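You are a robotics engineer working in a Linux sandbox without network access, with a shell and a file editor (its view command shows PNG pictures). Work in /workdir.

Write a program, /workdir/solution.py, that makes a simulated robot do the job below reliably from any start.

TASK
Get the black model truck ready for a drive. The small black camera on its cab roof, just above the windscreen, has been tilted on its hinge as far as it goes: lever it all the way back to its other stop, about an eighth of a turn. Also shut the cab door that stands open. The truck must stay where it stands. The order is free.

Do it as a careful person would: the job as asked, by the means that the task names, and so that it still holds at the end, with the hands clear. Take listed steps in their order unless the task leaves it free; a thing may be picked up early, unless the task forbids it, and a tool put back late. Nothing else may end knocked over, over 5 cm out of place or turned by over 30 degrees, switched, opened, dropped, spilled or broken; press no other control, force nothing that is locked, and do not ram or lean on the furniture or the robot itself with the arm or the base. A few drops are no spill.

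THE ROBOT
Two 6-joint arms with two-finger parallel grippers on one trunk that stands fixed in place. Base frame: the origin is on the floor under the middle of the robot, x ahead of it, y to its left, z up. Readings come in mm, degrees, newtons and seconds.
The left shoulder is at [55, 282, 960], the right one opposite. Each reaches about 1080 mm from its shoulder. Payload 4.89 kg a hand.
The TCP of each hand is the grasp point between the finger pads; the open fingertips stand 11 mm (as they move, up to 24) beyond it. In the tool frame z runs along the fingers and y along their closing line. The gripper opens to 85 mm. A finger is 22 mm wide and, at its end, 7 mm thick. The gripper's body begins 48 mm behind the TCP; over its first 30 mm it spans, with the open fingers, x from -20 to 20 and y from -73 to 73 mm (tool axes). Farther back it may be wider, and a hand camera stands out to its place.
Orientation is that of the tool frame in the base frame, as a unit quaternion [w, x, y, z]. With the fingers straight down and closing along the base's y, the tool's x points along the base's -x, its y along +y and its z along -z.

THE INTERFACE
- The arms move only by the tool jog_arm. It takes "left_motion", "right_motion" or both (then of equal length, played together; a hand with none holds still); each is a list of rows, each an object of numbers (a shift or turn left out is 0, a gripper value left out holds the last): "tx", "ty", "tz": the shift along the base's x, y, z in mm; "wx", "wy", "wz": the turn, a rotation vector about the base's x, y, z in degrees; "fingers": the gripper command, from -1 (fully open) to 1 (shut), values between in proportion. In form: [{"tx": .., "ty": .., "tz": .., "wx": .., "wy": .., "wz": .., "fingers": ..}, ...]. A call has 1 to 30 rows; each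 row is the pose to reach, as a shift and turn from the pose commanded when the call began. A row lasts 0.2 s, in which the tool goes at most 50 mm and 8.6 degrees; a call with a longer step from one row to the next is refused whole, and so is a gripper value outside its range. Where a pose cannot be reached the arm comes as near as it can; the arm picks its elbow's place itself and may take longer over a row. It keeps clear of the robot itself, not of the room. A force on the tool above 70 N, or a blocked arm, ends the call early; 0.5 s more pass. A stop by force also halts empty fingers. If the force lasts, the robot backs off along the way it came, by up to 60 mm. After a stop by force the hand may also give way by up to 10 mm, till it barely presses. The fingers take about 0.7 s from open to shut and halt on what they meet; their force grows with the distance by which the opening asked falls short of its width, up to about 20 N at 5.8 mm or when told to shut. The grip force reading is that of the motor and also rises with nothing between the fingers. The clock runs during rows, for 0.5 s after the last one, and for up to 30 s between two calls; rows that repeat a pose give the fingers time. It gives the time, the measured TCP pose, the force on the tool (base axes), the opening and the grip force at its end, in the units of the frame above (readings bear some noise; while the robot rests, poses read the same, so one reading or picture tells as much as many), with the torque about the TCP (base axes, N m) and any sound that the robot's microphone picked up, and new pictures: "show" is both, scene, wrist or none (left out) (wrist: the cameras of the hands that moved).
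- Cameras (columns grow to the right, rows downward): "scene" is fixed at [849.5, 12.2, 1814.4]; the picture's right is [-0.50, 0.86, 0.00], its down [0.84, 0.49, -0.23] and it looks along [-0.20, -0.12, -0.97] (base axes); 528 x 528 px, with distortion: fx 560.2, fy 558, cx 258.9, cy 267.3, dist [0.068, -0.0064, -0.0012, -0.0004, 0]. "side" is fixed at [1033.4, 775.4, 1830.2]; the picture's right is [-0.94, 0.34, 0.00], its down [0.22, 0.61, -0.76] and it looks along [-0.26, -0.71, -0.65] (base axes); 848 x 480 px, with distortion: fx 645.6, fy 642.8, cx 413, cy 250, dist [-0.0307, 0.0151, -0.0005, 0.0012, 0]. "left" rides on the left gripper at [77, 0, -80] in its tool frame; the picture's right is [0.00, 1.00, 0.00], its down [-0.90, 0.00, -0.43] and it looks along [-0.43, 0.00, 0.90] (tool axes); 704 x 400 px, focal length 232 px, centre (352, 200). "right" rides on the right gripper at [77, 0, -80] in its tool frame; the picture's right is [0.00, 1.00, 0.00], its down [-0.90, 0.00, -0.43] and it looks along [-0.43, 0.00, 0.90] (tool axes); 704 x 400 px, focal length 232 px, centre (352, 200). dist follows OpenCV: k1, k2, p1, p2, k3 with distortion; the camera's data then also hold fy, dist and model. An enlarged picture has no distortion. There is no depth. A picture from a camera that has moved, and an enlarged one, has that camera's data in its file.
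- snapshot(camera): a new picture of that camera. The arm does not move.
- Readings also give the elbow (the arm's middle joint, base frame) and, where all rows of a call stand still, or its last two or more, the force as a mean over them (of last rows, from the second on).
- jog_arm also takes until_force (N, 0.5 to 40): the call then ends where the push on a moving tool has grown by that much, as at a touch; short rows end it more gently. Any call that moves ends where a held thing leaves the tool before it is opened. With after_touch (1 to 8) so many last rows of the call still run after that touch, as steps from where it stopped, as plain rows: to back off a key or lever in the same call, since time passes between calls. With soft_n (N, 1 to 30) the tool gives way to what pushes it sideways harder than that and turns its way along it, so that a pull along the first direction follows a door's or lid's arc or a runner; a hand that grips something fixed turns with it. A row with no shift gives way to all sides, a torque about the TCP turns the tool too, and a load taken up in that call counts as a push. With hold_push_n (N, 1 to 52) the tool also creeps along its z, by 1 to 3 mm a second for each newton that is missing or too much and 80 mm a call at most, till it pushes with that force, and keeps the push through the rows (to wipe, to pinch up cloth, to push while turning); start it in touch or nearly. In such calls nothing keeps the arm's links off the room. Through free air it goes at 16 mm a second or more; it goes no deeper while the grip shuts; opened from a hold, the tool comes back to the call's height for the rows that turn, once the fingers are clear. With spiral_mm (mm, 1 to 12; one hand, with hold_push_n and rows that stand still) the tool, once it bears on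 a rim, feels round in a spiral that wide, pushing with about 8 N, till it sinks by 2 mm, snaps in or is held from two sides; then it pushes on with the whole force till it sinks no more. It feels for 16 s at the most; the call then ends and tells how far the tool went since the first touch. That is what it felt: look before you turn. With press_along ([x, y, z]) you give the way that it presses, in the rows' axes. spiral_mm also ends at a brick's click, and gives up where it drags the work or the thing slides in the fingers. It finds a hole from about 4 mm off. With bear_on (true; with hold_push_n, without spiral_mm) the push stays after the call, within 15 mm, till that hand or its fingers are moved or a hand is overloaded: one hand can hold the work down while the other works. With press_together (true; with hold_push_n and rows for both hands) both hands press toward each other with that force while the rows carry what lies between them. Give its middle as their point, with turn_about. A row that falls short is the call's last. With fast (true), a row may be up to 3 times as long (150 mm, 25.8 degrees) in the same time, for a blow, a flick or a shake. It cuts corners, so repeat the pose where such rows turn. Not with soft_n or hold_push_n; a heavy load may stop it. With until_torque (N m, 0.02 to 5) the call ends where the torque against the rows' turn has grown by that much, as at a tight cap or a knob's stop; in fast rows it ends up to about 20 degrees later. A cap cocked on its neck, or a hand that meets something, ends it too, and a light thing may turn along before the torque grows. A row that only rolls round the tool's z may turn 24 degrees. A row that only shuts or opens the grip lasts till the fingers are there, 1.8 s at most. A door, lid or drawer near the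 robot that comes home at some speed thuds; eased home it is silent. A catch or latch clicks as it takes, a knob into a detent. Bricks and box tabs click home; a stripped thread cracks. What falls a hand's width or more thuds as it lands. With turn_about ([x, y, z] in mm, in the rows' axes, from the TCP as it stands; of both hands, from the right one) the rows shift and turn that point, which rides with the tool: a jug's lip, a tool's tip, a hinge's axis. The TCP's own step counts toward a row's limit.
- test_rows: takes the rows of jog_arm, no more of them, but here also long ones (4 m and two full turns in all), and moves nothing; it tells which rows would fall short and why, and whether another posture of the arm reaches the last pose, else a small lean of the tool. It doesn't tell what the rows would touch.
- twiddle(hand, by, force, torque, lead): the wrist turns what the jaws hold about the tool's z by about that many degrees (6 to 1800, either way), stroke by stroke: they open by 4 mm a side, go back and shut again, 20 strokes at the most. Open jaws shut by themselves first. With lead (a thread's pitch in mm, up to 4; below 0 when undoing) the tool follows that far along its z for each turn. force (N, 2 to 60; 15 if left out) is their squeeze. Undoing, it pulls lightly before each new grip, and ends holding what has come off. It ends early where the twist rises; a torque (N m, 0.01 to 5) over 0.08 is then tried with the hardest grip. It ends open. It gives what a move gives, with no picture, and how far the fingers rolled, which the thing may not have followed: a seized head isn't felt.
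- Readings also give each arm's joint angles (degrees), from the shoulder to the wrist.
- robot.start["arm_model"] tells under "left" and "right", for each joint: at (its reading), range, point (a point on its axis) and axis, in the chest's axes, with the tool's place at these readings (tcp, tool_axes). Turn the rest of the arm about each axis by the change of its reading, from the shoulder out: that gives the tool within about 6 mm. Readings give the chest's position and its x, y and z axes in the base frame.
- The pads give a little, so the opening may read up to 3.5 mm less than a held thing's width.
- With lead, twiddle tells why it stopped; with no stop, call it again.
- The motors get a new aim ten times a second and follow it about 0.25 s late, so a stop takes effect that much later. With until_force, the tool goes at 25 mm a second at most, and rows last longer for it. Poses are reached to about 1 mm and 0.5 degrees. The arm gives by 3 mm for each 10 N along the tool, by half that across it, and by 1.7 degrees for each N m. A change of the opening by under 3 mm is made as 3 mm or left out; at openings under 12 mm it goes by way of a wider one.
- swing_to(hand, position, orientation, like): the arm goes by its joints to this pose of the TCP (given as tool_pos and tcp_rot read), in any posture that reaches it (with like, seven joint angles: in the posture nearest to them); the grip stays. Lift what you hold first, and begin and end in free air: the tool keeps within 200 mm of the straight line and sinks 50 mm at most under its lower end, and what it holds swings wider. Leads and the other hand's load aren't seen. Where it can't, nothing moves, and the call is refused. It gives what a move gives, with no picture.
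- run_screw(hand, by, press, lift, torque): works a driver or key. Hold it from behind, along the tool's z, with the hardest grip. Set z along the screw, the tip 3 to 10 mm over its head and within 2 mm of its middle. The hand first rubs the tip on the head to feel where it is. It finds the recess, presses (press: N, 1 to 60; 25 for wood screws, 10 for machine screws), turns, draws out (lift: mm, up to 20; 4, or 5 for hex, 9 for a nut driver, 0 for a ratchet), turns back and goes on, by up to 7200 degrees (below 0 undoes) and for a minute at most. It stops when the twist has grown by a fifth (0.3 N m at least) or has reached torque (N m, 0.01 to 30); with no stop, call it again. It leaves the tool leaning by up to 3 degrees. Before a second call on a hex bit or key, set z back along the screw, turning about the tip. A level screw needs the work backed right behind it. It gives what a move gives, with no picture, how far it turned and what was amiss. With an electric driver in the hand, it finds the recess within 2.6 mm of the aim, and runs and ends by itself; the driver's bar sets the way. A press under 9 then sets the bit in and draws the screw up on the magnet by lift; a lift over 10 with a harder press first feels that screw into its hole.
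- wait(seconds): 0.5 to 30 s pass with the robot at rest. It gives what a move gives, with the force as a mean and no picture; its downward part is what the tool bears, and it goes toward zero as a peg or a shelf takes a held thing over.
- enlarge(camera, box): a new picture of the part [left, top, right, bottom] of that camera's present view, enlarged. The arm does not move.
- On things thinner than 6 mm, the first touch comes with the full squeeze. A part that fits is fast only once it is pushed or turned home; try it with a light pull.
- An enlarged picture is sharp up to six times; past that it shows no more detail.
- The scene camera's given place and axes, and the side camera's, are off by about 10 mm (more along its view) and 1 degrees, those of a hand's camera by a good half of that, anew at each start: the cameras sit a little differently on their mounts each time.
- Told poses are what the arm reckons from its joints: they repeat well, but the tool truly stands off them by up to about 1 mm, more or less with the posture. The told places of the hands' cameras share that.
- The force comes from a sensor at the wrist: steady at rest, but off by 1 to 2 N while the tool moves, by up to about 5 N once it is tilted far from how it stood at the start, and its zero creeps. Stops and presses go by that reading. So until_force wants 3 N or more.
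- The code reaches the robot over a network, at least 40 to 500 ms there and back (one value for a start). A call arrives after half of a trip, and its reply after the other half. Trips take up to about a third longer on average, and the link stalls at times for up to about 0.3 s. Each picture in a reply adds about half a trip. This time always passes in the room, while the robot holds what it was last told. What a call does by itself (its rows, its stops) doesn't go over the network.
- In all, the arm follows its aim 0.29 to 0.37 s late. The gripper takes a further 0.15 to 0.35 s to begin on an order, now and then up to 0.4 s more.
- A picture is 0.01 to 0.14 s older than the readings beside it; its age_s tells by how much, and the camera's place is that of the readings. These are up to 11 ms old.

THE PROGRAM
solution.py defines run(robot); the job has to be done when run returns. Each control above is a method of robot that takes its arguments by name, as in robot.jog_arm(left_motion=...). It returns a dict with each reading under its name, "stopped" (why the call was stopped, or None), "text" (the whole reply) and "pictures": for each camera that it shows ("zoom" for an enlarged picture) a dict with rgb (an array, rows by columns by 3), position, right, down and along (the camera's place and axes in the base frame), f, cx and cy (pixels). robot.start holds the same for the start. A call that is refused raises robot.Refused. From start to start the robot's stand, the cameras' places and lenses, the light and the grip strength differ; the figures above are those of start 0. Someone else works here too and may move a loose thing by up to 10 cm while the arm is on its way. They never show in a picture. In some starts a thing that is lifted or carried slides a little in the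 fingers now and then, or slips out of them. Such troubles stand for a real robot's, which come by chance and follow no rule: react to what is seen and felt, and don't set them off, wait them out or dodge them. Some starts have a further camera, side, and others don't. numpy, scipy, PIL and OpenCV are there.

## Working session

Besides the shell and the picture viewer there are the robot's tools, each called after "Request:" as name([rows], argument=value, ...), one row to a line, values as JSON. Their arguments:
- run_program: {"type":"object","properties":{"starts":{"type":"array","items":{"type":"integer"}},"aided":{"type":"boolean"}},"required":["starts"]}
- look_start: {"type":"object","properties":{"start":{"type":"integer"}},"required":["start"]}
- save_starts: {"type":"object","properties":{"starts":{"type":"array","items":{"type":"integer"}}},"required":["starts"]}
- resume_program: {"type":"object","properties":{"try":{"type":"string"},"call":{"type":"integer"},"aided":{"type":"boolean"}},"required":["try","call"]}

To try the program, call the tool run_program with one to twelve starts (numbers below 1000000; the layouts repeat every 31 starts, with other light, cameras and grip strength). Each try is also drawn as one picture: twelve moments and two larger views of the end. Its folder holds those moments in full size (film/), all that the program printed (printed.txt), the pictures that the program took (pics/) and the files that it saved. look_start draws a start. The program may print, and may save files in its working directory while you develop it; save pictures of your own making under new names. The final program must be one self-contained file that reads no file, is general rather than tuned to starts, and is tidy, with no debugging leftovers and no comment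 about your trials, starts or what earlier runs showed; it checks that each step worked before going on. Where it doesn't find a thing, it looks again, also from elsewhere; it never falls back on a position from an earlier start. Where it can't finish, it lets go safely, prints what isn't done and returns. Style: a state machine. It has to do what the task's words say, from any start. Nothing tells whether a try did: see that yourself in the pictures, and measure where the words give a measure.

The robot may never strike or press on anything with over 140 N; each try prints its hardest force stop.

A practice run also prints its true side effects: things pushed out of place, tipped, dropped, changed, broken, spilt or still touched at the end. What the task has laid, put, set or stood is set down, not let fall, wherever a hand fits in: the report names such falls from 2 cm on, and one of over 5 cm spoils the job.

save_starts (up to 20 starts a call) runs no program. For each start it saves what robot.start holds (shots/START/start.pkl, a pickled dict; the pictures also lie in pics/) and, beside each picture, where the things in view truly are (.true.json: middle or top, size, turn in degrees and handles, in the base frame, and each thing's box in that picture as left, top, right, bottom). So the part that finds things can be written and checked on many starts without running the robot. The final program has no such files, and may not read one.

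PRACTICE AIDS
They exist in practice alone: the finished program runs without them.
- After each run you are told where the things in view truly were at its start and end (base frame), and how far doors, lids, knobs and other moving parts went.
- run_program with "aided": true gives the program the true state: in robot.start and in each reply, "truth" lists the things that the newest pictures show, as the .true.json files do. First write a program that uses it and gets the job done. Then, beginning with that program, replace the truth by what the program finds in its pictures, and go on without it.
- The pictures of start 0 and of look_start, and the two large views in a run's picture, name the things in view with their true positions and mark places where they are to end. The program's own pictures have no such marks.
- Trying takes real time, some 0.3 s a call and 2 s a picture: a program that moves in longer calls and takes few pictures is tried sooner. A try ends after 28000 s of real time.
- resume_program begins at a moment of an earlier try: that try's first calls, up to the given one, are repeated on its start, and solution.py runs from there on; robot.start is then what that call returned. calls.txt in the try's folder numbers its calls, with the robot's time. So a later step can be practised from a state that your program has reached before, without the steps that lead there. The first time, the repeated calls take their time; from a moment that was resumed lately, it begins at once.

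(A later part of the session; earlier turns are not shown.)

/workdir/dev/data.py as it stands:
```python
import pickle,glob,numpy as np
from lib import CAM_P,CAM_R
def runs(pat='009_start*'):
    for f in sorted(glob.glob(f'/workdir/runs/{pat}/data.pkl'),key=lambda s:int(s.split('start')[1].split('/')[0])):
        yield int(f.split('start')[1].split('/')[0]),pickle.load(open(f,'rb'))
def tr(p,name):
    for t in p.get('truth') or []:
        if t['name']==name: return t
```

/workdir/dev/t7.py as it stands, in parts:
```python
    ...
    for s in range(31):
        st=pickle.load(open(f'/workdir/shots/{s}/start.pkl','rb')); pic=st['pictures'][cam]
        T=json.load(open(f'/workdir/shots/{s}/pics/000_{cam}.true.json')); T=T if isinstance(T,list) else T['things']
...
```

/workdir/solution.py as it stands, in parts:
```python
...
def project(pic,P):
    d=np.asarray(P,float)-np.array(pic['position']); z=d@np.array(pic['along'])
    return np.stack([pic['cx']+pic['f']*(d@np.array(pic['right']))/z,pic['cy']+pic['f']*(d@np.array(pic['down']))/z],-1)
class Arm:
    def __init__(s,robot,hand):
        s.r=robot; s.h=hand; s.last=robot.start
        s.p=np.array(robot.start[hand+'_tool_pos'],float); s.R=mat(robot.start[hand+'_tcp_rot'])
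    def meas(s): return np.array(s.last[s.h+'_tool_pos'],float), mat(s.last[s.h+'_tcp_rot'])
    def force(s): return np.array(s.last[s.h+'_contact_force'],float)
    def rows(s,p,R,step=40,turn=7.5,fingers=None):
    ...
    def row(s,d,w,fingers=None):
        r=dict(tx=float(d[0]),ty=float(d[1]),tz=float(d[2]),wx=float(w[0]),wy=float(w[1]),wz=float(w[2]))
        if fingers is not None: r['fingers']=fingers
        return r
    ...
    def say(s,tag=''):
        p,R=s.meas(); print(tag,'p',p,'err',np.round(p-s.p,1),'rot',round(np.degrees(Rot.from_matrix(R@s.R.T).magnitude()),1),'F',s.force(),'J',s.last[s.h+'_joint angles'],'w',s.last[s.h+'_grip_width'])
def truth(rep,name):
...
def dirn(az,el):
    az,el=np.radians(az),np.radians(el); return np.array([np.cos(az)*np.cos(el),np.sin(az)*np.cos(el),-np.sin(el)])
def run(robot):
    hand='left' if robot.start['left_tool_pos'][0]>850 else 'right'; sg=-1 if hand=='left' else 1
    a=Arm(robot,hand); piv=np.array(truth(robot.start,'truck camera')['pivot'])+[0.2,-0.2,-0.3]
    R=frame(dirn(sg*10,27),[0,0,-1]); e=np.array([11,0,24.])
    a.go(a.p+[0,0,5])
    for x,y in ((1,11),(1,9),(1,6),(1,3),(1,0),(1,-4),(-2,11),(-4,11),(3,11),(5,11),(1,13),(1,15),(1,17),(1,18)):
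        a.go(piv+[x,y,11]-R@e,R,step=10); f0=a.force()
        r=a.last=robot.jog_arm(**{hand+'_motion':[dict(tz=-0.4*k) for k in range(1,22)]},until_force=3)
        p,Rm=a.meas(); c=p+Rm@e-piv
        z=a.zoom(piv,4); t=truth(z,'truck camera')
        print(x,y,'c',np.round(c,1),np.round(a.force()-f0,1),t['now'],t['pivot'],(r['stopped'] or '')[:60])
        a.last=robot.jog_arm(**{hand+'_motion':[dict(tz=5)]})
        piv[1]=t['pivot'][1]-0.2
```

View /workdir/m1.png

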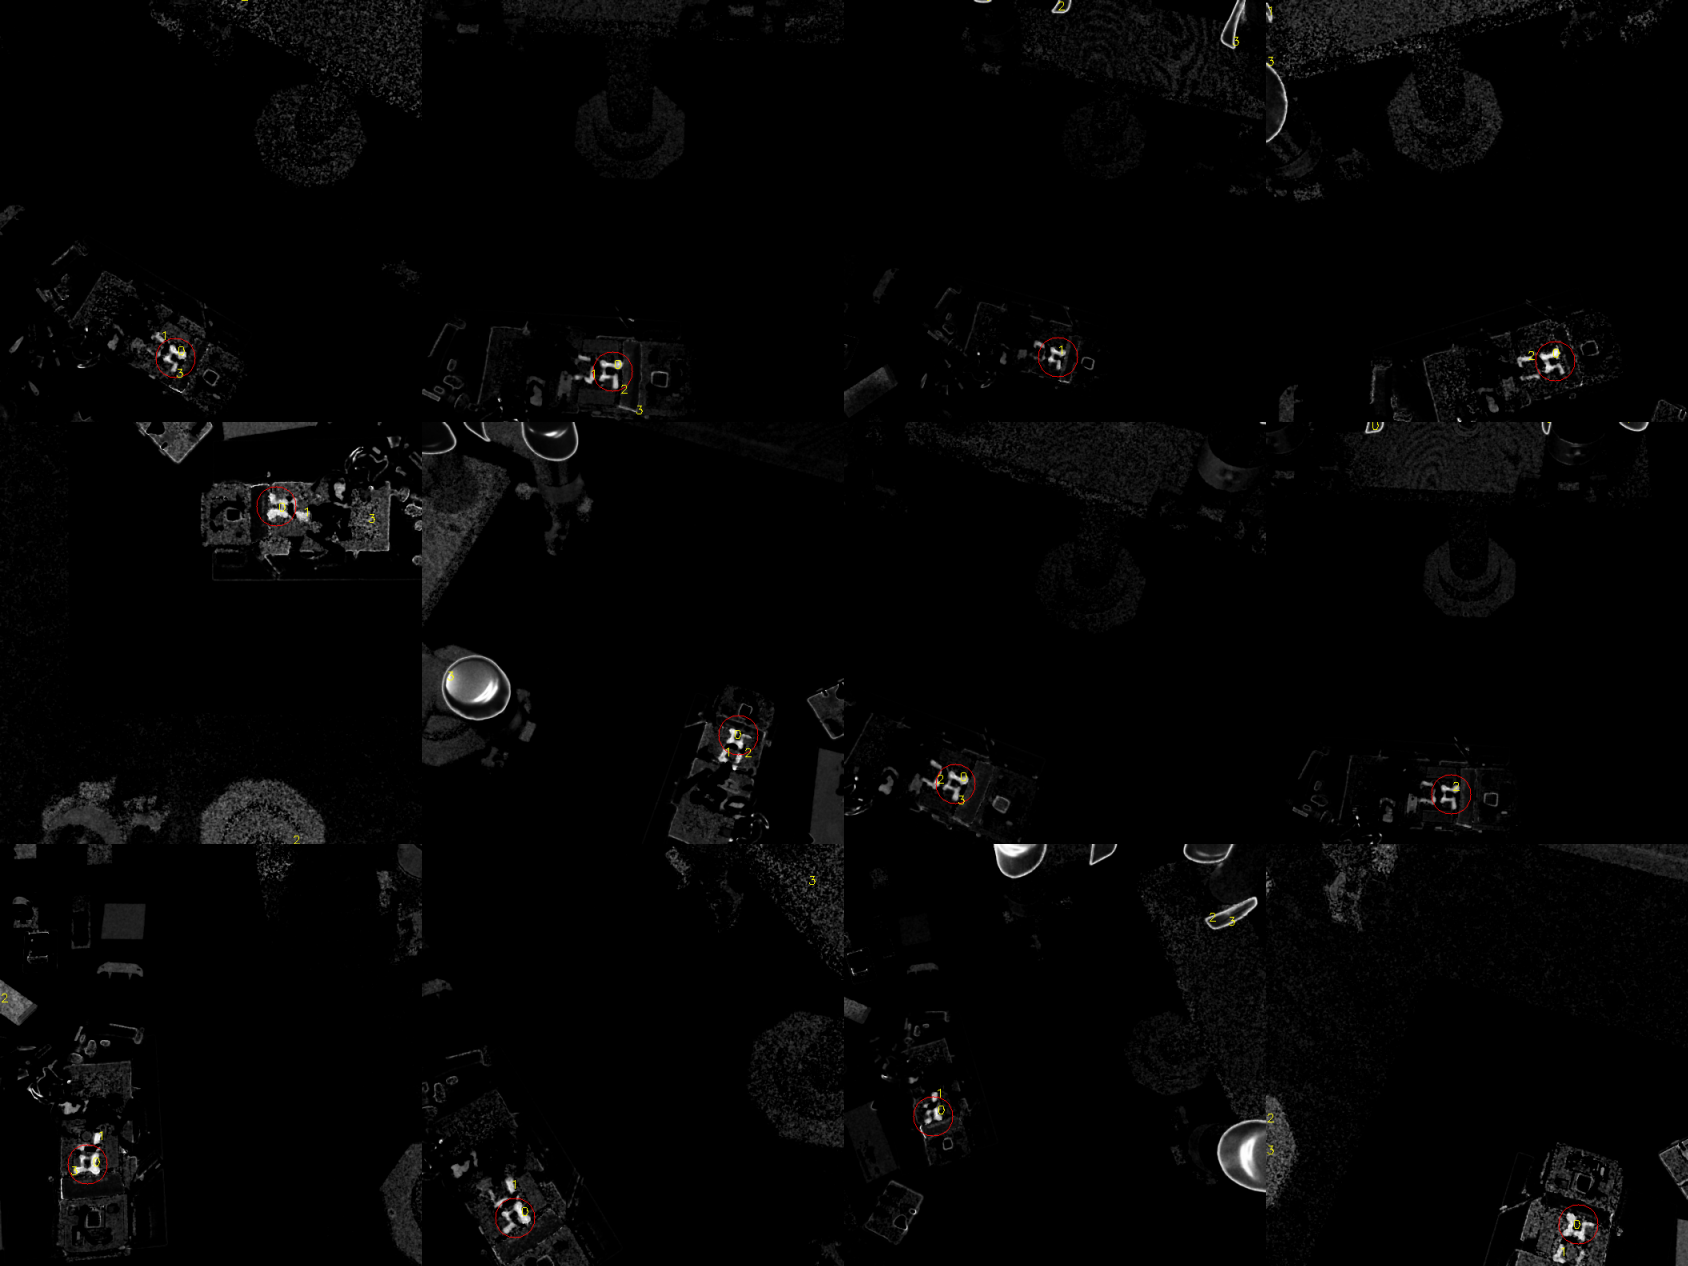

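```bash
cd /workdir && cat > dev/main.py <<'EOF'
"""Get the model truck ready: shut its open cab door and lever its roof camera to the stop.

The landmark is the pale blue bracket that carries the roof camera. A drawing of it is
matched to the pictures, which gives the truck's pose; the door and the lens are then
measured and pushed in the truck's own axes. The truck rolls at a light touch, so each
push follows the arc of its hinge and ends by feel. Units: mm, degrees, newtons.
"""
from collections import Counter, namedtuple
from enum import Enum, auto

import cv2
import numpy as np
from scipy.optimize import least_squares
from scipy.spatial.transform import Rotation

# The truck in its own axes: the origin is the middle of the roof camera's hinge, x runs
# along that hinge away from the robot, y toward the bonnet and z up.
HINGE = np.zeros(3)
PLATE = [(-16.2, 8.5), (-16, 10.7), (-14.3, 12.5), (-11.5, 12.9), (-8.8, 12), (-6.8, 9.6),
         (-5, 7.8), (-2.5, 7.3), (10, 7.4), (15, 8.3), (19.5, 9.7), (22.3, 9.3), (24, 7),
         (23.8, 4), (21, 2), (13, 2), (11.5, -10), (16, -12.3), (19, -12.8), (19.6, -16),
         (18, -18.2), (14.5, -18.3), (11.5, -16.5), (8, -13.6), (0, -13.5), (-4, -14.5),
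         (-7.5, -17.2), (-12.5, -19.3), (-14.6, -17.8), (-14.8, -14.5), (-12.8, -11.5),
         (-10.7, -9.3), (-10.2, -6), (-10.2, 1.5), (-11, 3.6), (-14.5, 5.7)]
CHEEK = [(3.7, -10.3), (3.1, 0.8), (2.1, 2.4), (0, 2.9), (-2.5, 2.4), (-5, 0.8),
         (-15.5, -7.5), (-16.8, -10.3)]
LENS_RIM = np.array([1, 11.1, 5.8])          # top front edge of the level lens
FULL_TILT = 48                               # the lens is level at the other stop
DOOR_HINGE = np.array([-63.4, 41.1, 0])
DOOR_PANEL = np.array([-1, -57, -85])        # where the door is pushed, from its hinge
DOOR_MIDDLE = np.array([-78, 6, -75])        # the middle of the handle's swing

# Where the roof may be, in the base frame.
ROOF_HEIGHTS = (800, 1080)
BENCH_BEGINS = 450

# The fingertips in the tool frame. The hand's camera hangs below, on the side of +x.
LOWER_EDGE = np.array([11, 0, 24])
UPPER_EDGE = np.array([-11, 0, 24])
SEEN_SHUT = (10.45, 0, 22.6)                 # the rounded tips, as that camera sees them
SEEN_OPEN = (10.45, 3.3, 9.8)                # y counts outward from the pad's face
FINGER_BOX = [192, 170, 512, 352]

Station = namedtuple("Station", "elevation distance pitch zoom")
FAR = Station(42, 290, 40, 2.2)
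NEAR = Station(30, 190, 36, 3.3)
OVER_DOOR = Station(45, 250, 45, 3)
LEVEL = Station(3, 150, 22, 4)

SURE = 0.68                                  # least correlation that counts as seen
DOOR_SHUT = 2.5
DOOR_SHUT_AFTER_CLICK = 6
LENS_HOME = 1.5
MOST_VISITS = 10


# ---------------------------------------------------------------- geometry

def turn(axis, degrees):
    return Rotation.from_euler(axis, degrees, degrees=True).as_matrix()


def direction(azimuth, dip):
    return turn("z", azimuth) @ turn("y", dip)[:, 0]


def pointing(azimuth, pitch):
    """Tool axes with the fingers along that direction and the hand's camera below."""
    return turn("z", azimuth) @ turn("y", 90 + pitch)


class Truck(namedtuple("Truck", "hinge yaw")):
    """The truck's pose in the base frame."""

    @property
    def axes(self):
        return turn("z", self.yaw)

    def to_base(self, points):
        return self.hinge + points @ self.axes.T

    def tool_pose(self, edge, place, axes):
        """The tool pose that lays a fingertip edge on a place, both in truck axes."""
        return self.to_base(place - axes @ edge), self.axes @ axes


def door_pose(truck, angle, gap=0):
    """The fingertips a gap away from the outside of the door at that angle."""
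    place = DOOR_HINGE + turn("z", -angle) @ (DOOR_PANEL - [gap, 0, 0])
    return truck.tool_pose(UPPER_EDGE, place, pointing(-0.35 * angle, 30))


def lens_pose(truck, lean, tilt, gap=0):
    """The fingertips a gap above the lens's rim. They roll with it and come level a
    little before it does, so that the last press has no share along the wheels."""
    roll = turn("x", 0.9 * max(tilt - 6, 0))
    place = turn("x", tilt) @ LENS_RIM + roll @ [0, 0.5, gap]
    return truck.tool_pose(LOWER_EDGE, place, roll @ pointing(lean, 27))


# ---------------------------------------------------------------- drawing the model

def prism(outline, axis, low, high):
    flat = np.asarray(outline, float)
    return np.stack([np.insert(flat, axis, end, axis=1) for end in (low, high)])


def circle(a, b, radius):
    angles = np.linspace(0, 2 * np.pi, 16, endpoint=False)
    return np.column_stack([a + radius * np.cos(angles), b + radius * np.sin(angles)])


def oblong(a0, a1, b0, b1):
    return [(a0, b0), (a1, b0), (a1, b1), (a0, b1)]


BASE_PLATE = prism(PLATE, 2, -11.9, -10.35)
CHEEKS = [prism(CHEEK, 0, -9.6, -7.6), prism(CHEEK, 0, 7.9, 9.9)]
SCREW = [prism(circle(0, 0, 0.9), 0, -20, -9.6), prism(circle(0, 0, 1.9), 0, -21, -19.5)]
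BLOCK = prism(oblong(11.7, 23.3, -11.4, 3.8), 2, -10.3, 3)
HANDLE = prism(oblong(-2, 1, -70.5, -58.5), 2, -69.4, -66.8)
ROOF_CAMERA = [prism(oblong(-6.2, 6.2, -5, 6.2), 1, -5.6, -2.9),
               prism(oblong(-7, 7, -6.2, 7.4), 1, -2.9, 1.7),
               prism(circle(0, 0.6, 4.3), 1, 1.7, 8),
               prism(circle(0, 0.6, 5.4), 1, 5, 7.1),
               prism(circle(0, 0.6, 5.2), 1, 7.7, 11.1)]


def roof_camera(tilt):
    return [solid @ turn("x", tilt).T for solid in ROOF_CAMERA]


def draw(view, truck, layers, margin):
    """Paint (solids, shade) layers in order. Gives the patch and its top left pixel."""
    shapes = [(view.project(truck.to_base(solid)), shade)
              for solids, shade in layers for solid in solids]
    corners = np.concatenate([ends.reshape(-1, 2) for ends, _ in shapes])
    border = margin * view.scale_at(truck.hinge)
    low, high = np.floor(corners.min(0) - border), np.ceil(corners.max(0) + border)
    width, height = (high - low).astype(int)
    fine = np.zeros((3 * height, 3 * width), np.uint8)
    for ends, shade in shapes:
        a, b = np.round(16 * (3 * (ends - low) - 0.5)).astype(np.int32)
        for face in (a, b, *np.stack([a, np.roll(a, 1, 0), np.roll(b, 1, 0), b], axis=1)):
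            cv2.fillPoly(fine, [face], 255 * shade, shift=4)
    patch = cv2.resize(fine, (width, height), interpolation=cv2.INTER_AREA)
    return patch.astype(np.float32) / 255, low


def draw_bracket(view, truck, tilt):
    """What shows of the pale blue bracket between the black parts that it carries."""
    eye = (view.origin - truck.hinge) @ truck.axes[:, 0]
    slices = [(SCREW, 0), (CHEEKS[:1], 1), (roof_camera(tilt), 0), (CHEEKS[1:], 1), ([BLOCK], 0)]
    slices.sort(key=lambda part: -abs(part[0][0][..., 0].mean() - eye))
    return draw(view, truck, [([BASE_PLATE], 1)] + slices, margin=3)


# ---------------------------------------------------------------- measuring in pictures

class View:
    """A picture's geometry, with the camera's shift and turn on its mount put right."""

    def __init__(self, picture, mount=np.zeros(6)):
        told = np.column_stack([picture["right"], picture["down"], picture["along"]])
        self.origin = picture["position"] + told @ mount[:3]
        self.axes = told @ Rotation.from_rotvec(mount[3:], degrees=True).as_matrix()
        self.f = picture["f"]
        self.centre = np.array([picture["cx"], picture["cy"]])

    def project(self, points):
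        local = (points - self.origin) @ self.axes
        return self.centre + self.f * local[..., :2] / local[..., 2:]

    def ray(self, pixel):
        ray = self.axes @ np.append((pixel - self.centre) / self.f, 1)
        return ray / np.linalg.norm(ray)

    def scale_at(self, point):
        """Pixels to the mm at that point."""
        return self.f / ((point - self.origin) @ self.axes[:, 2])


def shrunk(picture, factor):
    rgb = cv2.resize(picture["rgb"], None, fx=factor, fy=factor, interpolation=cv2.INTER_AREA)
    return dict(picture, rgb=rgb, **{key: picture[key] * factor for key in ("f", "cx", "cy")})


def smoothed(picture):
    return cv2.GaussianBlur(picture["rgb"].astype(np.float32), (0, 0), 0.7)


def pale_blue(picture):
    """How like the bracket each pixel's hue is, 0 to 1. The dark greys set the white."""
    rgb = smoothed(picture) + 6
    green, blue = np.log(rgb[..., 1] / rgb[..., 0]), np.log(rgb[..., 2] / rgb[..., 1])
    level = rgb.mean(axis=2)
    grey = (level > 20) & (abs(green) < 0.25) & (abs(blue) < 0.25)
    if grey.any():
        grey &= level <= np.percentile(level[grey], 40)
        green, blue = green - np.median(green[grey]), blue - np.median(blue[grey])
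    too_far = ((blue - 0.05) / 0.1) ** 2 + (np.maximum(green - 0.25, 0) / 0.08) ** 2
    return np.clip(green / 0.16, 0, 1) * np.exp(-too_far)


def cut(image, corner, shape):
    shift = np.float32([[1, 0, -corner[0]], [0, 1, -corner[1]]])
    return cv2.warpAffine(image, shift, (int(shape[1]), int(shape[0])))


def match(image, patch, corner, slack):
    """The best correlation within slack pixels of the patch's place, and the shift to it."""
    around = cut(image, corner - slack, np.add(patch.shape, 2 * slack))
    around += np.random.default_rng(0).normal(0, 1e-3, around.shape)  # no blank areas
    scores = cv2.matchTemplate(around, patch, cv2.TM_CCOEFF_NORMED)
    _, best, _, (u, v) = cv2.minMaxLoc(scores)
    shift = np.array([u, v], float) - slack
    for axis, (line, at) in enumerate(((scores[v], u), (scores[:, u], v))):
        if 0 < at < len(line) - 1:
            before, top, after = line[at - 1:at + 2]
            shift[axis] += 0.5 * (after - before) / max(2 * top - before - after, 1e-9)
    return best, shift


def sight_bracket(view, hue, truck, tilt, reach):
    """The correlation and the hinge's pixel, looking so many mm around its supposed place."""
    slack = int(reach * view.scale_at(truck.hinge))
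    score, shift = match(hue, *draw_bracket(view, truck, tilt), slack)
    return score, view.project(truck.hinge) + shift


def likely_places(picture, count=6):
    """Points at roof height behind pale blue specks on dark ground, the likeliest first."""
    view, level = View(picture), picture["rgb"].max(axis=2)
    height = np.mean(ROOF_HEIGHTS)
    scale = view.f * max(-view.axes[2, 2], 0.4) / max(view.origin[2] - height, 200)
    dark = (level < np.percentile(level, 30)).astype(np.float32)
    promise = (cv2.GaussianBlur(pale_blue(picture) ** 2, (0, 0), 12 * scale)
               * cv2.GaussianBlur(dark, (0, 0), 30 * scale) ** 2)
    places = []
    for _ in range(5 * count):
        pixel = cv2.minMaxLoc(promise)[3]
        cv2.circle(promise, pixel, int(45 * scale), 0, -1)
        ray = view.ray(np.array(pixel))
        if ray[2] < -0.2:
            place = view.origin + ray * (height - view.origin[2]) / ray[2]
            if place[0] > BENCH_BEGINS:
                places.append(place)
    return places[:count]


def spot_truck(picture, mount, place, distances, yaws, tilt):
    """Try the bracket at these distances and yaws around a place in one picture."""
    picture = shrunk(picture, min(1, 1.5 / View(picture).scale_at(place)))
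    view, hue = View(picture, mount), pale_blue(picture)

    def best_of(pixel, distances, yaws, reach):
        tries = [(*sight_bracket(view, hue, Truck(view.origin + distance * view.ray(pixel), yaw),
                                 tilt, reach), distance, yaw)
                 for distance in distances for yaw in yaws]
        return max(tries, key=lambda found: found[0])

    _, pixel, distance, yaw = best_of(view.project(place), distances, yaws, 70)
    score, pixel, distance, yaw = best_of(pixel, distance * np.geomspace(0.88, 1.14, 11),
                                          yaw + np.arange(-9, 10, 3), 6)
    return score, Truck(view.origin + distance * view.ray(pixel), yaw)


def fingertip(finger, ground, columns):
    """The pixel at the top middle of what is dark in one picture and not in the other."""
    front, back = (smoothed(picture)[:, columns].mean(axis=2) + 1 for picture in (finger, ground))
    cover = np.clip(1 - front / back, 0, 1)
    count, labels, stats, _ = cv2.connectedComponentsWithStats(np.uint8(cover > 0.3))
    if count < 2:
        return None
    blob = 1 + np.argmax(stats[1:, cv2.CC_STAT_AREA])
    top, height = stats[blob, cv2.CC_STAT_TOP], stats[blob, cv2.CC_STAT_HEIGHT]
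    if top < 4 or height < 20:
        return None
    middle = np.nonzero(labels[top + 2:top + 5] == blob)[1].mean()
    edge = cover[top - 4:top + 5, max(int(middle) - 3, 0):int(middle) + 4].mean(axis=1)
    return np.array([columns.start + middle, top + 4.5 - edge.sum() / edge[-1]])


def adjust(marks, sightings, hinge):
    """Solve for the camera's mount and the hinge's place.

    marks: (picture, pixel, known point); sightings: (picture, pixel of the hinge).
    Gives the mount, the hinge and the worst miss in mm.
    """
    def misses(unknowns):
        rows = []
        for picture, pixel, point in marks + [(*seen, unknowns[6:]) for seen in sightings]:
            view = View(picture, unknowns[:6])
            rows.extend((view.project(point) - pixel) / view.scale_at(point))
        return np.array(rows)

    def cost(unknowns):
        return np.concatenate([misses(unknowns) / 0.25, unknowns[:3] / 6, unknowns[3:6] / 0.6,
                               (unknowns[6:] - hinge) / 30])

    best = least_squares(cost, np.concatenate([np.zeros(6), hinge])).x
    return best[:6], best[6:], abs(misses(best)).max()


def fit_truck(pictures, marks, mount, truck, tilt):
    """The truck's pose from several hand pictures, the mount, and whether they all agree."""
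    hues = [pale_blue(picture) for picture in pictures]

    def sight_all(truck, reach):
        return [sight_bracket(View(picture, mount), hue, truck, tilt, reach)
                for picture, hue in zip(pictures, hues)]

    for reach, step in ((25, 2), (4, 0.5)):
        pixels = [pixel for _, pixel in sight_all(truck, reach)]
        mount, hinge, miss = adjust(marks, list(zip(pictures, pixels)), truck.hinge)
        truck = max((Truck(hinge, truck.yaw + step * k) for k in range(-4, 5)),
                    key=lambda pose: sum(score for score, _ in sight_all(pose, 2)))
    return truck, mount, miss < 2 and all(score > SURE for score, _ in sight_all(truck, 2))


def door_angle(picture, mount, truck):
    """The door's angle, from where its silver handle is on its arc; None if not seen."""
    view, bright = View(picture, mount), np.sqrt(smoothed(picture).min(axis=2))
    tries = []
    for angle in np.arange(-8, 70, 0.5):
        handle = DOOR_HINGE + HANDLE @ turn("z", -angle).T
        score, shift = match(bright, *draw(view, truck, [([handle], 1)], margin=4), slack=6)
        tries.append((score - 0.01 * np.linalg.norm(shift), angle))
    score, angle = max(tries)
    return angle if score > 0.55 else None


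def lens_tilt(picture, mount, truck):
    """The roof camera's tilt, from its outline against what lies behind; None if not seen."""
    view = View(picture, mount)
    frame, corner = draw(view, truck, [([prism(oblong(-7, 15, -6, 15), 0, -0.1, 0.1)], 1)], 0)
    level = smoothed(picture).mean(axis=2)
    behind = np.percentile(cut(level, corner, frame.shape), 80)
    dark = np.clip((0.9 - level / behind) / 0.25, 0, 1).astype(np.float32)
    tries = []
    for tilt in np.arange(-6, FULL_TILT + 8, 0.5):
        outline, low = draw(view, truck, [(roof_camera(tilt) + CHEEKS + [BLOCK], 1)], margin=0)
        score, _ = match(dark, cut(outline, corner - low, frame.shape), corner, slack=3)
        tries.append((score, tilt))
    score, tilt = max(tries)
    return tilt if score > 0.8 else None


def enlarge(robot, camera, shape, pixel, zoom):
    """An enlarged picture around a pixel of a camera whose pictures have that shape."""
    whole = np.array([shape[1], shape[0]])
    size = np.round(whole / max(zoom, 1))
    corner = np.round(np.clip(pixel - size / 2, 0, whole - size))
    box = [int(value) for value in (*corner, *(corner + size))]
    return robot.enlarge(camera=camera, box=box)["pictures"]["zoom"]


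# ---------------------------------------------------------------- one hand

class Blocked(Exception):
    """The hand met something where free air was expected."""


class Hand:
    def __init__(self, robot, name):
        self.robot, self.name, self.reply = robot, name, robot.start
        self.side = 1 if name == "left" else -1
        self.lean = -10 * self.side          # the fingers point inward, which eases the reach
        self.home = position, axes = self.pose()
        self.first_picture = robot.start["pictures"][name]
        view = View(self.first_picture)
        self.eye, self.eye_axes = (view.origin - position) @ axes, axes.T @ view.axes
        self.marks, self.mount = [], np.zeros(6)
        self.clicked = False

    def reading(self, key):
        return np.array(self.reply[f"{self.name}_{key}"], float)

    def pose(self):
        w, x, y, z = self.reading("tcp_rot")
        return self.reading("tool_pos"), Rotation.from_quat([x, y, z, w]).as_matrix()

    def step_to(self, pose):
        """The shift and the rotation vector from the present pose to that one."""
        position, axes = self.pose()
        rotation = Rotation.from_matrix(pose[1] @ axes.T).as_rotvec(degrees=True)
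        return np.concatenate([pose[0] - position, rotation])

    def motion(self, steps, **more):
        keys = ("tx", "ty", "tz", "wx", "wy", "wz")
        return {f"{self.name}_motion": [dict(zip(keys, map(float, step)), **more) for step in steps]}

    def reaches(self, poses):
        answer = self.robot.test_rows(**self.motion(map(self.step_to, poses)))
        return "every row is in reach" in answer["text"]

    def jog(self, steps, touch=None):
        """Run the steps; tell whether they were cut short by a touch of that force."""
        guard = {"until_force": touch} if touch else {}
        self.reply = self.robot.jog_arm(**self.motion(steps), **guard)
        self.clicked |= "click" in str(self.reply.get("heard"))
        return bool(self.reply["stopped"])

    def follow(self, poses, touch):
        return self.jog([self.step_to(pose) for pose in poses], touch)

    def shift(self, by, rows, touch=None):
        return self.jog([np.multiply(by, row / rows) for row in range(1, rows + 1)], touch)

    def move(self, pose, pace=35, touch=None):
        """Go straight through free air, at so many mm a row."""
        step = self.step_to(pose)
        rows = max(np.linalg.norm(step[:3]) / pace, np.linalg.norm(step[3:]) / 7, 1)
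        if self.shift(step, min(int(np.ceil(rows)), 30), touch):
            raise Blocked(self.reply["stopped"])

    def set_fingers(self, command):
        self.reply = self.robot.jog_arm(**self.motion([()] * 6, fingers=command))

    def go_home(self):
        """Draw back and up, clear of the truck, and return to where the hand began."""
        position, axes = self.pose()
        if np.linalg.norm(position - self.home[0]) > 10:
            self.move((position + [-50, 0, 70], axes), pace=20)
            self.move(self.home)

    def go_to_station(self, point, azimuth, station, heading):
        axes = pointing(heading + self.lean, station.pitch)
        eye = point - station.distance * direction(azimuth, station.elevation)
        self.move((eye - axes @ self.eye, axes))

    def picture_of(self, point, zoom):
        position, axes = self.pose()
        right, down, along = (axes @ self.eye_axes).T
        now = dict(self.first_picture, position=position + axes @ self.eye,
                   right=right, down=down, along=along)
        pixel = View(now, self.mount).project(point)
        return enlarge(self.robot, self.name, now["rgb"].shape, pixel, zoom)

    def calibrate(self):
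        """Find how the camera sits on the hand from the open and the shut fingertips."""
        pictures, widths = [], []
        for command in (-1, 1):
            self.set_fingers(command)
            widths.append(self.reading("grip_width"))
            pictures.append(self.robot.enlarge(camera=self.name, box=FINGER_BOX)["pictures"]["zoom"])
        opened, shut = pictures
        third = opened["rgb"].shape[1] // 3
        spread = np.add(SEEN_OPEN, [0, widths[0] / 2, 0])
        position, axes = self.pose()
        marks = [(finger, fingertip(finger, ground, slice(k * third, (k + 1) * third)),
                  position + axes @ tip)
                 for k, (finger, ground, tip) in enumerate([(opened, shut, spread * [1, -1, 1]),
                                                            (shut, opened, SEEN_SHUT),
                                                            (opened, shut, spread)])]
        if widths[1] > 2 or any(pixel is None for _, pixel, _ in marks):
            return False
        mount, _, miss = adjust(marks, [], position)
        if miss > 1 or np.linalg.norm(mount[:3]) > 30:
            return False
        self.marks, self.mount = marks, mount
        return True


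# ---------------------------------------------------------------- the state machine

class State(Enum):
    FIND = auto()
    SURVEY = auto()
    CHOOSE_HAND = auto()
    CALIBRATE = auto()
    LOCATE = auto()
    CHECK_DOOR = auto()
    SHUT_DOOR = auto()
    CHECK_LENS = auto()
    LEVER_LENS = auto()
    FINISH = auto()


class Job:
    """Each state is the method of its name, which returns the next state. The door comes
    first: while it stands open it is in the way of the hand's camera."""

    def __init__(self, robot):
        self.robot = robot
        self.hands = [Hand(robot, "left"), Hand(robot, "right")]
        self.hand = self.truck = self.door = None
        self.tilt = FULL_TILT
        self.door_shut = self.lens_home = self.latched = False
        self.visits = Counter()

    def run(self):
        state = State.FIND
        while state is not State.FINISH and self.visits[state] < MOST_VISITS:
            self.visits[state] += 1
            try:
                state = getattr(self, state.name.lower())()
            except (Blocked, self.robot.Refused) as trouble:
                print(f"{state.name} was cut short: {trouble}")
                state = State.FIND
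        self.finish()

    def clear_hands(self):
        for hand in self.hands:
            hand.go_home()

    def look(self, place, station, azimuth=0):
        """A hand picture of a place on the truck, seen from that station."""
        point = self.truck.to_base(place)
        self.hand.go_to_station(point, self.truck.yaw + azimuth, station, self.truck.yaw)
        return self.hand.picture_of(point, station.zoom)

    def search(self, camera):
        """Look for the bracket all over a camera's view; tell whether it was found."""
        picture = self.robot.snapshot(camera=camera)["pictures"][camera]
        view, shape = View(picture), picture["rgb"].shape
        for place in likely_places(picture):
            zoom = min(shape[0] / (170 * view.scale_at(place)), 6)
            close = enlarge(self.robot, camera, shape, view.project(place), zoom)
            slant = np.linalg.norm(place - view.origin) / (view.origin[2] - place[2])
            far, near = slant * np.maximum(view.origin[2] - np.array(ROOF_HEIGHTS), 120)
            distances = np.exp(np.arange(np.log(near), np.log(far), 0.1))
            score, truck = spot_truck(close, np.zeros(6), place, distances,
                                      np.arange(-180, 180, 12), self.tilt)
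            if score > SURE:
                self.truck = truck
                return True
        return False

    def within_reach(self, hand, spare):
        farther = Truck(self.truck.to_base(np.array([spare, 0, 0])), self.truck.yaw)
        return hand.reaches([lens_pose(farther, hand.lean, FULL_TILT, gap=14),
                             lens_pose(farther, hand.lean, 0), door_pose(farther, 0)])

    def find(self):
        """Look for the truck with the fixed cameras."""
        self.clear_hands()
        cameras = [name for name in ("scene", "side") if name in self.robot.start["pictures"]]
        return State.CHOOSE_HAND if any(map(self.search, cameras)) else State.SURVEY

    def survey(self):
        """Look for the truck with the hands' cameras, from high over the bench's edge."""
        for hand in self.hands:
            for across, heading in ((200, -20), (300, 15)):
                position = np.array([BENCH_BEGINS + 300, hand.side * across, ROOF_HEIGHTS[1] + 130])
                hand.move((position, pointing(hand.side * heading, 55)))
                if self.search(hand.name):
                    hand.go_home()
                    return State.CHOOSE_HAND
            hand.go_home()
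        return State.FIND

    def choose_hand(self):
        """Take the hand on the truck's side, unless only the other one reaches well."""
        self.clear_hands()
        hands = sorted(self.hands, key=lambda hand: -hand.side * self.truck.hinge[1])
        self.hand = next((hand for spare in (20, 0) for hand in hands
                          if self.within_reach(hand, spare)), hands[0])
        return State.LOCATE if self.hand.marks else State.CALIBRATE

    def calibrate(self):
        for pitch in (35, 20, 50):
            yaw = self.truck.yaw
            self.hand.go_to_station(self.truck.hinge, yaw, FAR._replace(pitch=pitch), yaw)
            if self.hand.calibrate():
                return State.LOCATE
        return State.FIND

    def locate(self):
        """Measure the truck's pose from a far picture and two near ones."""
        hand = self.hand
        pictures = [self.look(HINGE, FAR, hand.lean)]
        score, truck = spot_truck(pictures[0], hand.mount, self.truck.hinge,
                                  FAR.distance * np.geomspace(0.8, 1.25, 5),
                                  self.truck.yaw + np.arange(-24, 25, 12), self.tilt)
        if score < SURE:
            return State.FIND
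        self.truck = truck
        pictures += [self.look(HINGE, NEAR, hand.lean + aside) for aside in (-22, 22)]
        truck, mount, agreed = fit_truck(pictures, hand.marks, hand.mount, truck, self.tilt)
        if not agreed:
            return State.LOCATE
        self.truck, hand.mount = truck, mount
        return State.CHECK_DOOR if self.within_reach(hand, 0) else State.CHOOSE_HAND

    def check_door(self):
        for azimuth in (0, 15, -15):
            picture = self.look(DOOR_MIDDLE, OVER_DOOR, azimuth)
            self.door = door_angle(picture, self.hand.mount, self.truck)
            if self.door is not None:
                self.door_shut = self.door < (DOOR_SHUT_AFTER_CLICK if self.latched else DOOR_SHUT)
                return State.CHECK_LENS if self.door_shut else State.SHUT_DOOR
        return State.LOCATE

    def shut_door(self):
        """Swing the door nearly home, then nudge it on till its catch clicks or it resists."""
        hand, inward = self.hand, self.truck.axes[:, 0]
        beside, axes = door_pose(self.truck, self.door, gap=25)
        hand.move((beside + [0, 0, 100] - 20 * inward, axes))
        hand.move((beside, axes), pace=5, touch=6)
        rest, hand.clicked = hand.reading("contact_force"), False
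        arc = np.arange(8, self.door + 8, 3.5)[::-1]
        hand.follow([door_pose(self.truck, angle) for angle in arc if angle < self.door + 8]
                    or [door_pose(self.truck, 8)], touch=4)
        for _ in range(12):
            if hand.clicked or np.linalg.norm(hand.reading("contact_force") - rest) > 5:
                break
            hand.shift(1.2 * inward, rows=1)
        self.latched = hand.clicked
        hand.shift(-30 * inward, rows=3)
        hand.shift([0, 0, 140] - 20 * inward, rows=5)
        return State.LOCATE

    def check_lens(self):
        """Look along the hinge: this fixes its place close to the fingertips, and the tilt."""
        self.hand.go_to_station(self.truck.to_base(np.array([0, 0, 30])), self.truck.yaw,
                                LEVEL, self.truck.yaw)
        picture = self.look(HINGE, LEVEL)
        view = View(picture, self.hand.mount)
        score, pixel = sight_bracket(view, pale_blue(picture), self.truck, self.tilt, 6)
        ray = view.ray(pixel)
        truck = Truck(view.origin + ray * ((self.truck.hinge - view.origin) @ ray), self.truck.yaw)
        tilt = lens_tilt(picture, self.hand.mount, truck) if score > SURE else None
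        if tilt is None:
            self.hand.shift([-30, 0, 60], rows=3)
            return State.LOCATE
        self.truck, self.tilt, self.lens_home = truck, tilt, tilt <= LENS_HOME
        return State.FINISH if self.lens_home else State.LEVER_LENS

    def lever_lens(self):
        """Lead the lens down its arc, then press it straight down till the stop is felt."""
        hand, start = self.hand, max(self.tilt + 8, 10)
        above, axes = lens_pose(self.truck, hand.lean, self.tilt, gap=14)
        hand.move((above + [0, 0, 12], axes), pace=10)
        hand.move(lens_pose(self.truck, hand.lean, self.tilt, gap=3), pace=3, touch=4)
        arc = np.arange(6, self.tilt, 2.5)[::-1]
        if not hand.follow([lens_pose(self.truck, hand.lean, tilt) for tilt in arc]
                           or [lens_pose(self.truck, hand.lean, 6)], touch=5):
            hand.shift([0, 0, -4], rows=10, touch=3)
        hand.shift([0, 0, 3], rows=6)
        hand.shift([0, 0, 20], rows=3)
        return State.CHECK_LENS

    def finish(self):
        try:
            self.clear_hands()
        except (Blocked, self.robot.Refused) as trouble:
            print(f"A hand could not go all the way back: {trouble}")
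        if not self.door_shut:
            print("Not done: the cab door was not seen shut.")
        if not self.lens_home:
            print("Not done: the roof camera was not seen at its stop.")
        if self.door_shut and self.lens_home:
            print("Done: the cab door is shut and the roof camera is at its stop.")


def run(robot):
    Job(robot).run()
EOF
cat > dev/dbg.py <<'EOF'

# ---- DEBUG
import pickle, time
_LOG=[]; _T={}
def _wrapfn(name):
    f=globals()[name]
    def g(*a,**k):
        r=f(*a,**k); _LOG.append((name,a,k,r)); return r
    globals()[name]=g
for _n in ('spot_truck','fit_truck','door_angle','lens_tilt','fingertip'): _wrapfn(_n)
class _Spy:
    def __init__(s,r): s.r=r; s.start=r.start; s.Refused=r.Refused; s.note(r.start)
    def note(s,rep):
        for t in rep.get('truth') or []:
            if t['name']=='truck camera': _T['cam']=t
            if t['name']=='cab door' and 'cam' in _T and t['pivot'][0]<_T['cam']['pivot'][0]: _T['door']=t
    def __getattr__(s,n):
        f=getattr(s.r,n)
        def g(**k):
            rep=f(**k); s.note(rep); _T['t']=rep.get('t',_T.get('t'))
            if n=='jog_arm' and (rep['stopped'] or rep.get('heard')): print('     ',(rep['stopped'] or '')[:50],rep.get('heard'),[rep[h+'_contact_force'] for h in ('left','right') if h+'_motion' in k])
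            return rep
        return g
def _wrap(name):
    f=getattr(Job,name)
    def g(s):
        n=len(_LOG); r=f(s); c=_T.get('cam'); d=_T.get('door')
        sc=[round(x[3][0],2) for x in _LOG[n:] if x[0]=='spot_truck']
        print(name,_T.get('t'),s.hand and s.hand.name,sc,s.truck and (np.round(s.truck.hinge-(c['pivot'] if c else 0),1),float(s.truck.yaw)),'door',s.door,d and d['now'],'tilt',s.tilt,c and c['now'],np.round(s.hand.mount,1) if name in('calibrate','locate') else '')
        _LOG.append(('state',name,c,d)); return r
    setattr(Job,name,g)
for _s in State:
    if _s is not State.FINISH: _wrap(_s.name.lower())
_mv=Hand.move
def _move(s,pose,**k):
    _mv(s,pose,**k); e=s.step_to(pose)
    if np.linalg.norm(e[:3])>2.5 or np.linalg.norm(e[3:])>1.5: print('      short',np.round(e,1))
Hand.move=_move
def run(robot):
    try: Job(_Spy(robot)).run()
    finally:
        pickle.dump([tuple(x[:3])+((tuple(x[3][0]),)+x[3][1:] if x[0]=='fit_truck' else (x[3][0],tuple(x[3][1])) if x[0]=='spot_truck' else x[3],) if x[0]=='state' else (x[0],tuple(tuple(v) if isinstance(v,Truck) else v for v in x[1])) for x in _LOG],open('log.pkl','wb'))
EOF
cat dev/main.py dev/dbg.py > solution.py && cd dev && python -c "
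import main as m, numpy as np, lib, pickle,time
print(np.abs(m.pointing(10,27)-lib.frame(lib.dirn(10,27),[0,0,-1])).max(), m.direction(10,27)-lib.dirn(10,27))
from data import *
for s,D in runs():
    for k in ('scene','side'):
        p=D[k]; v=m.View(p); pl=D['piv']+[10,-20,5]; t0=time.time()
        slant=np.linalg.norm(pl-v.origin)/(v.origin[2]-pl[2]); far,near=slant*(v.origin[2]-np.array(m.ROOF_HEIGHTS))
        sc,t=m.spot_truck(p,np.zeros(6),pl,np.exp(np.arange(np.log(near),np.log(far),0.1)),np.arange(-180,180,12),48)
        print(s,k,round(sc,2),np.round(t.hinge-D['piv']),t.yaw,round(time.time()-t0,1))
print(p['right'],type(p['position']))
"
```

```text
2.220446049250313e-16 [ 0.00000000e+00 -2.77555756e-17  0.00000000e+00]
1 scene 0.86 [-16.   5.   3.] 0 0.5
1 side 0.87 [11. 10.  4.] 0 0.6
3 scene 0.86 [ 5.  4. 14.] 0 0.5
3 side 0.87 [-6. 19. 11.] 0 0.6
5 scene 0.86 [20. -1. 19.] 0 0.4
5 side 0.79 [11. -8. -3.] 0 0.6
6 scene 0.81 [ 9. -4. 11.] 0 0.5
6 side 0.8 [-15.  -1.  11.] 3 0.5
9 scene 0.78 [28. -7.  7.] 0 0.5
9 side 0.77 [ 4. -1. -3.] 0 0.6
11 scene 0.87 [ 2. -8. 10.] 0 0.5
11 side 0.88 [ 6. 17.  9.] 0 0.7
13 scene 0.85 [-18.  -7.   1.] 0 0.5
13 side 0.61 [  5.  45. -25.] 21 0.7
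19 scene 0.88 [ 1. -8.  6.] 0 0.5
19 side 0.81 [ 4. -2. 16.] 0 0.7
[-0.8737  0.4864  0.    ] <class 'numpy.ndarray'>
```

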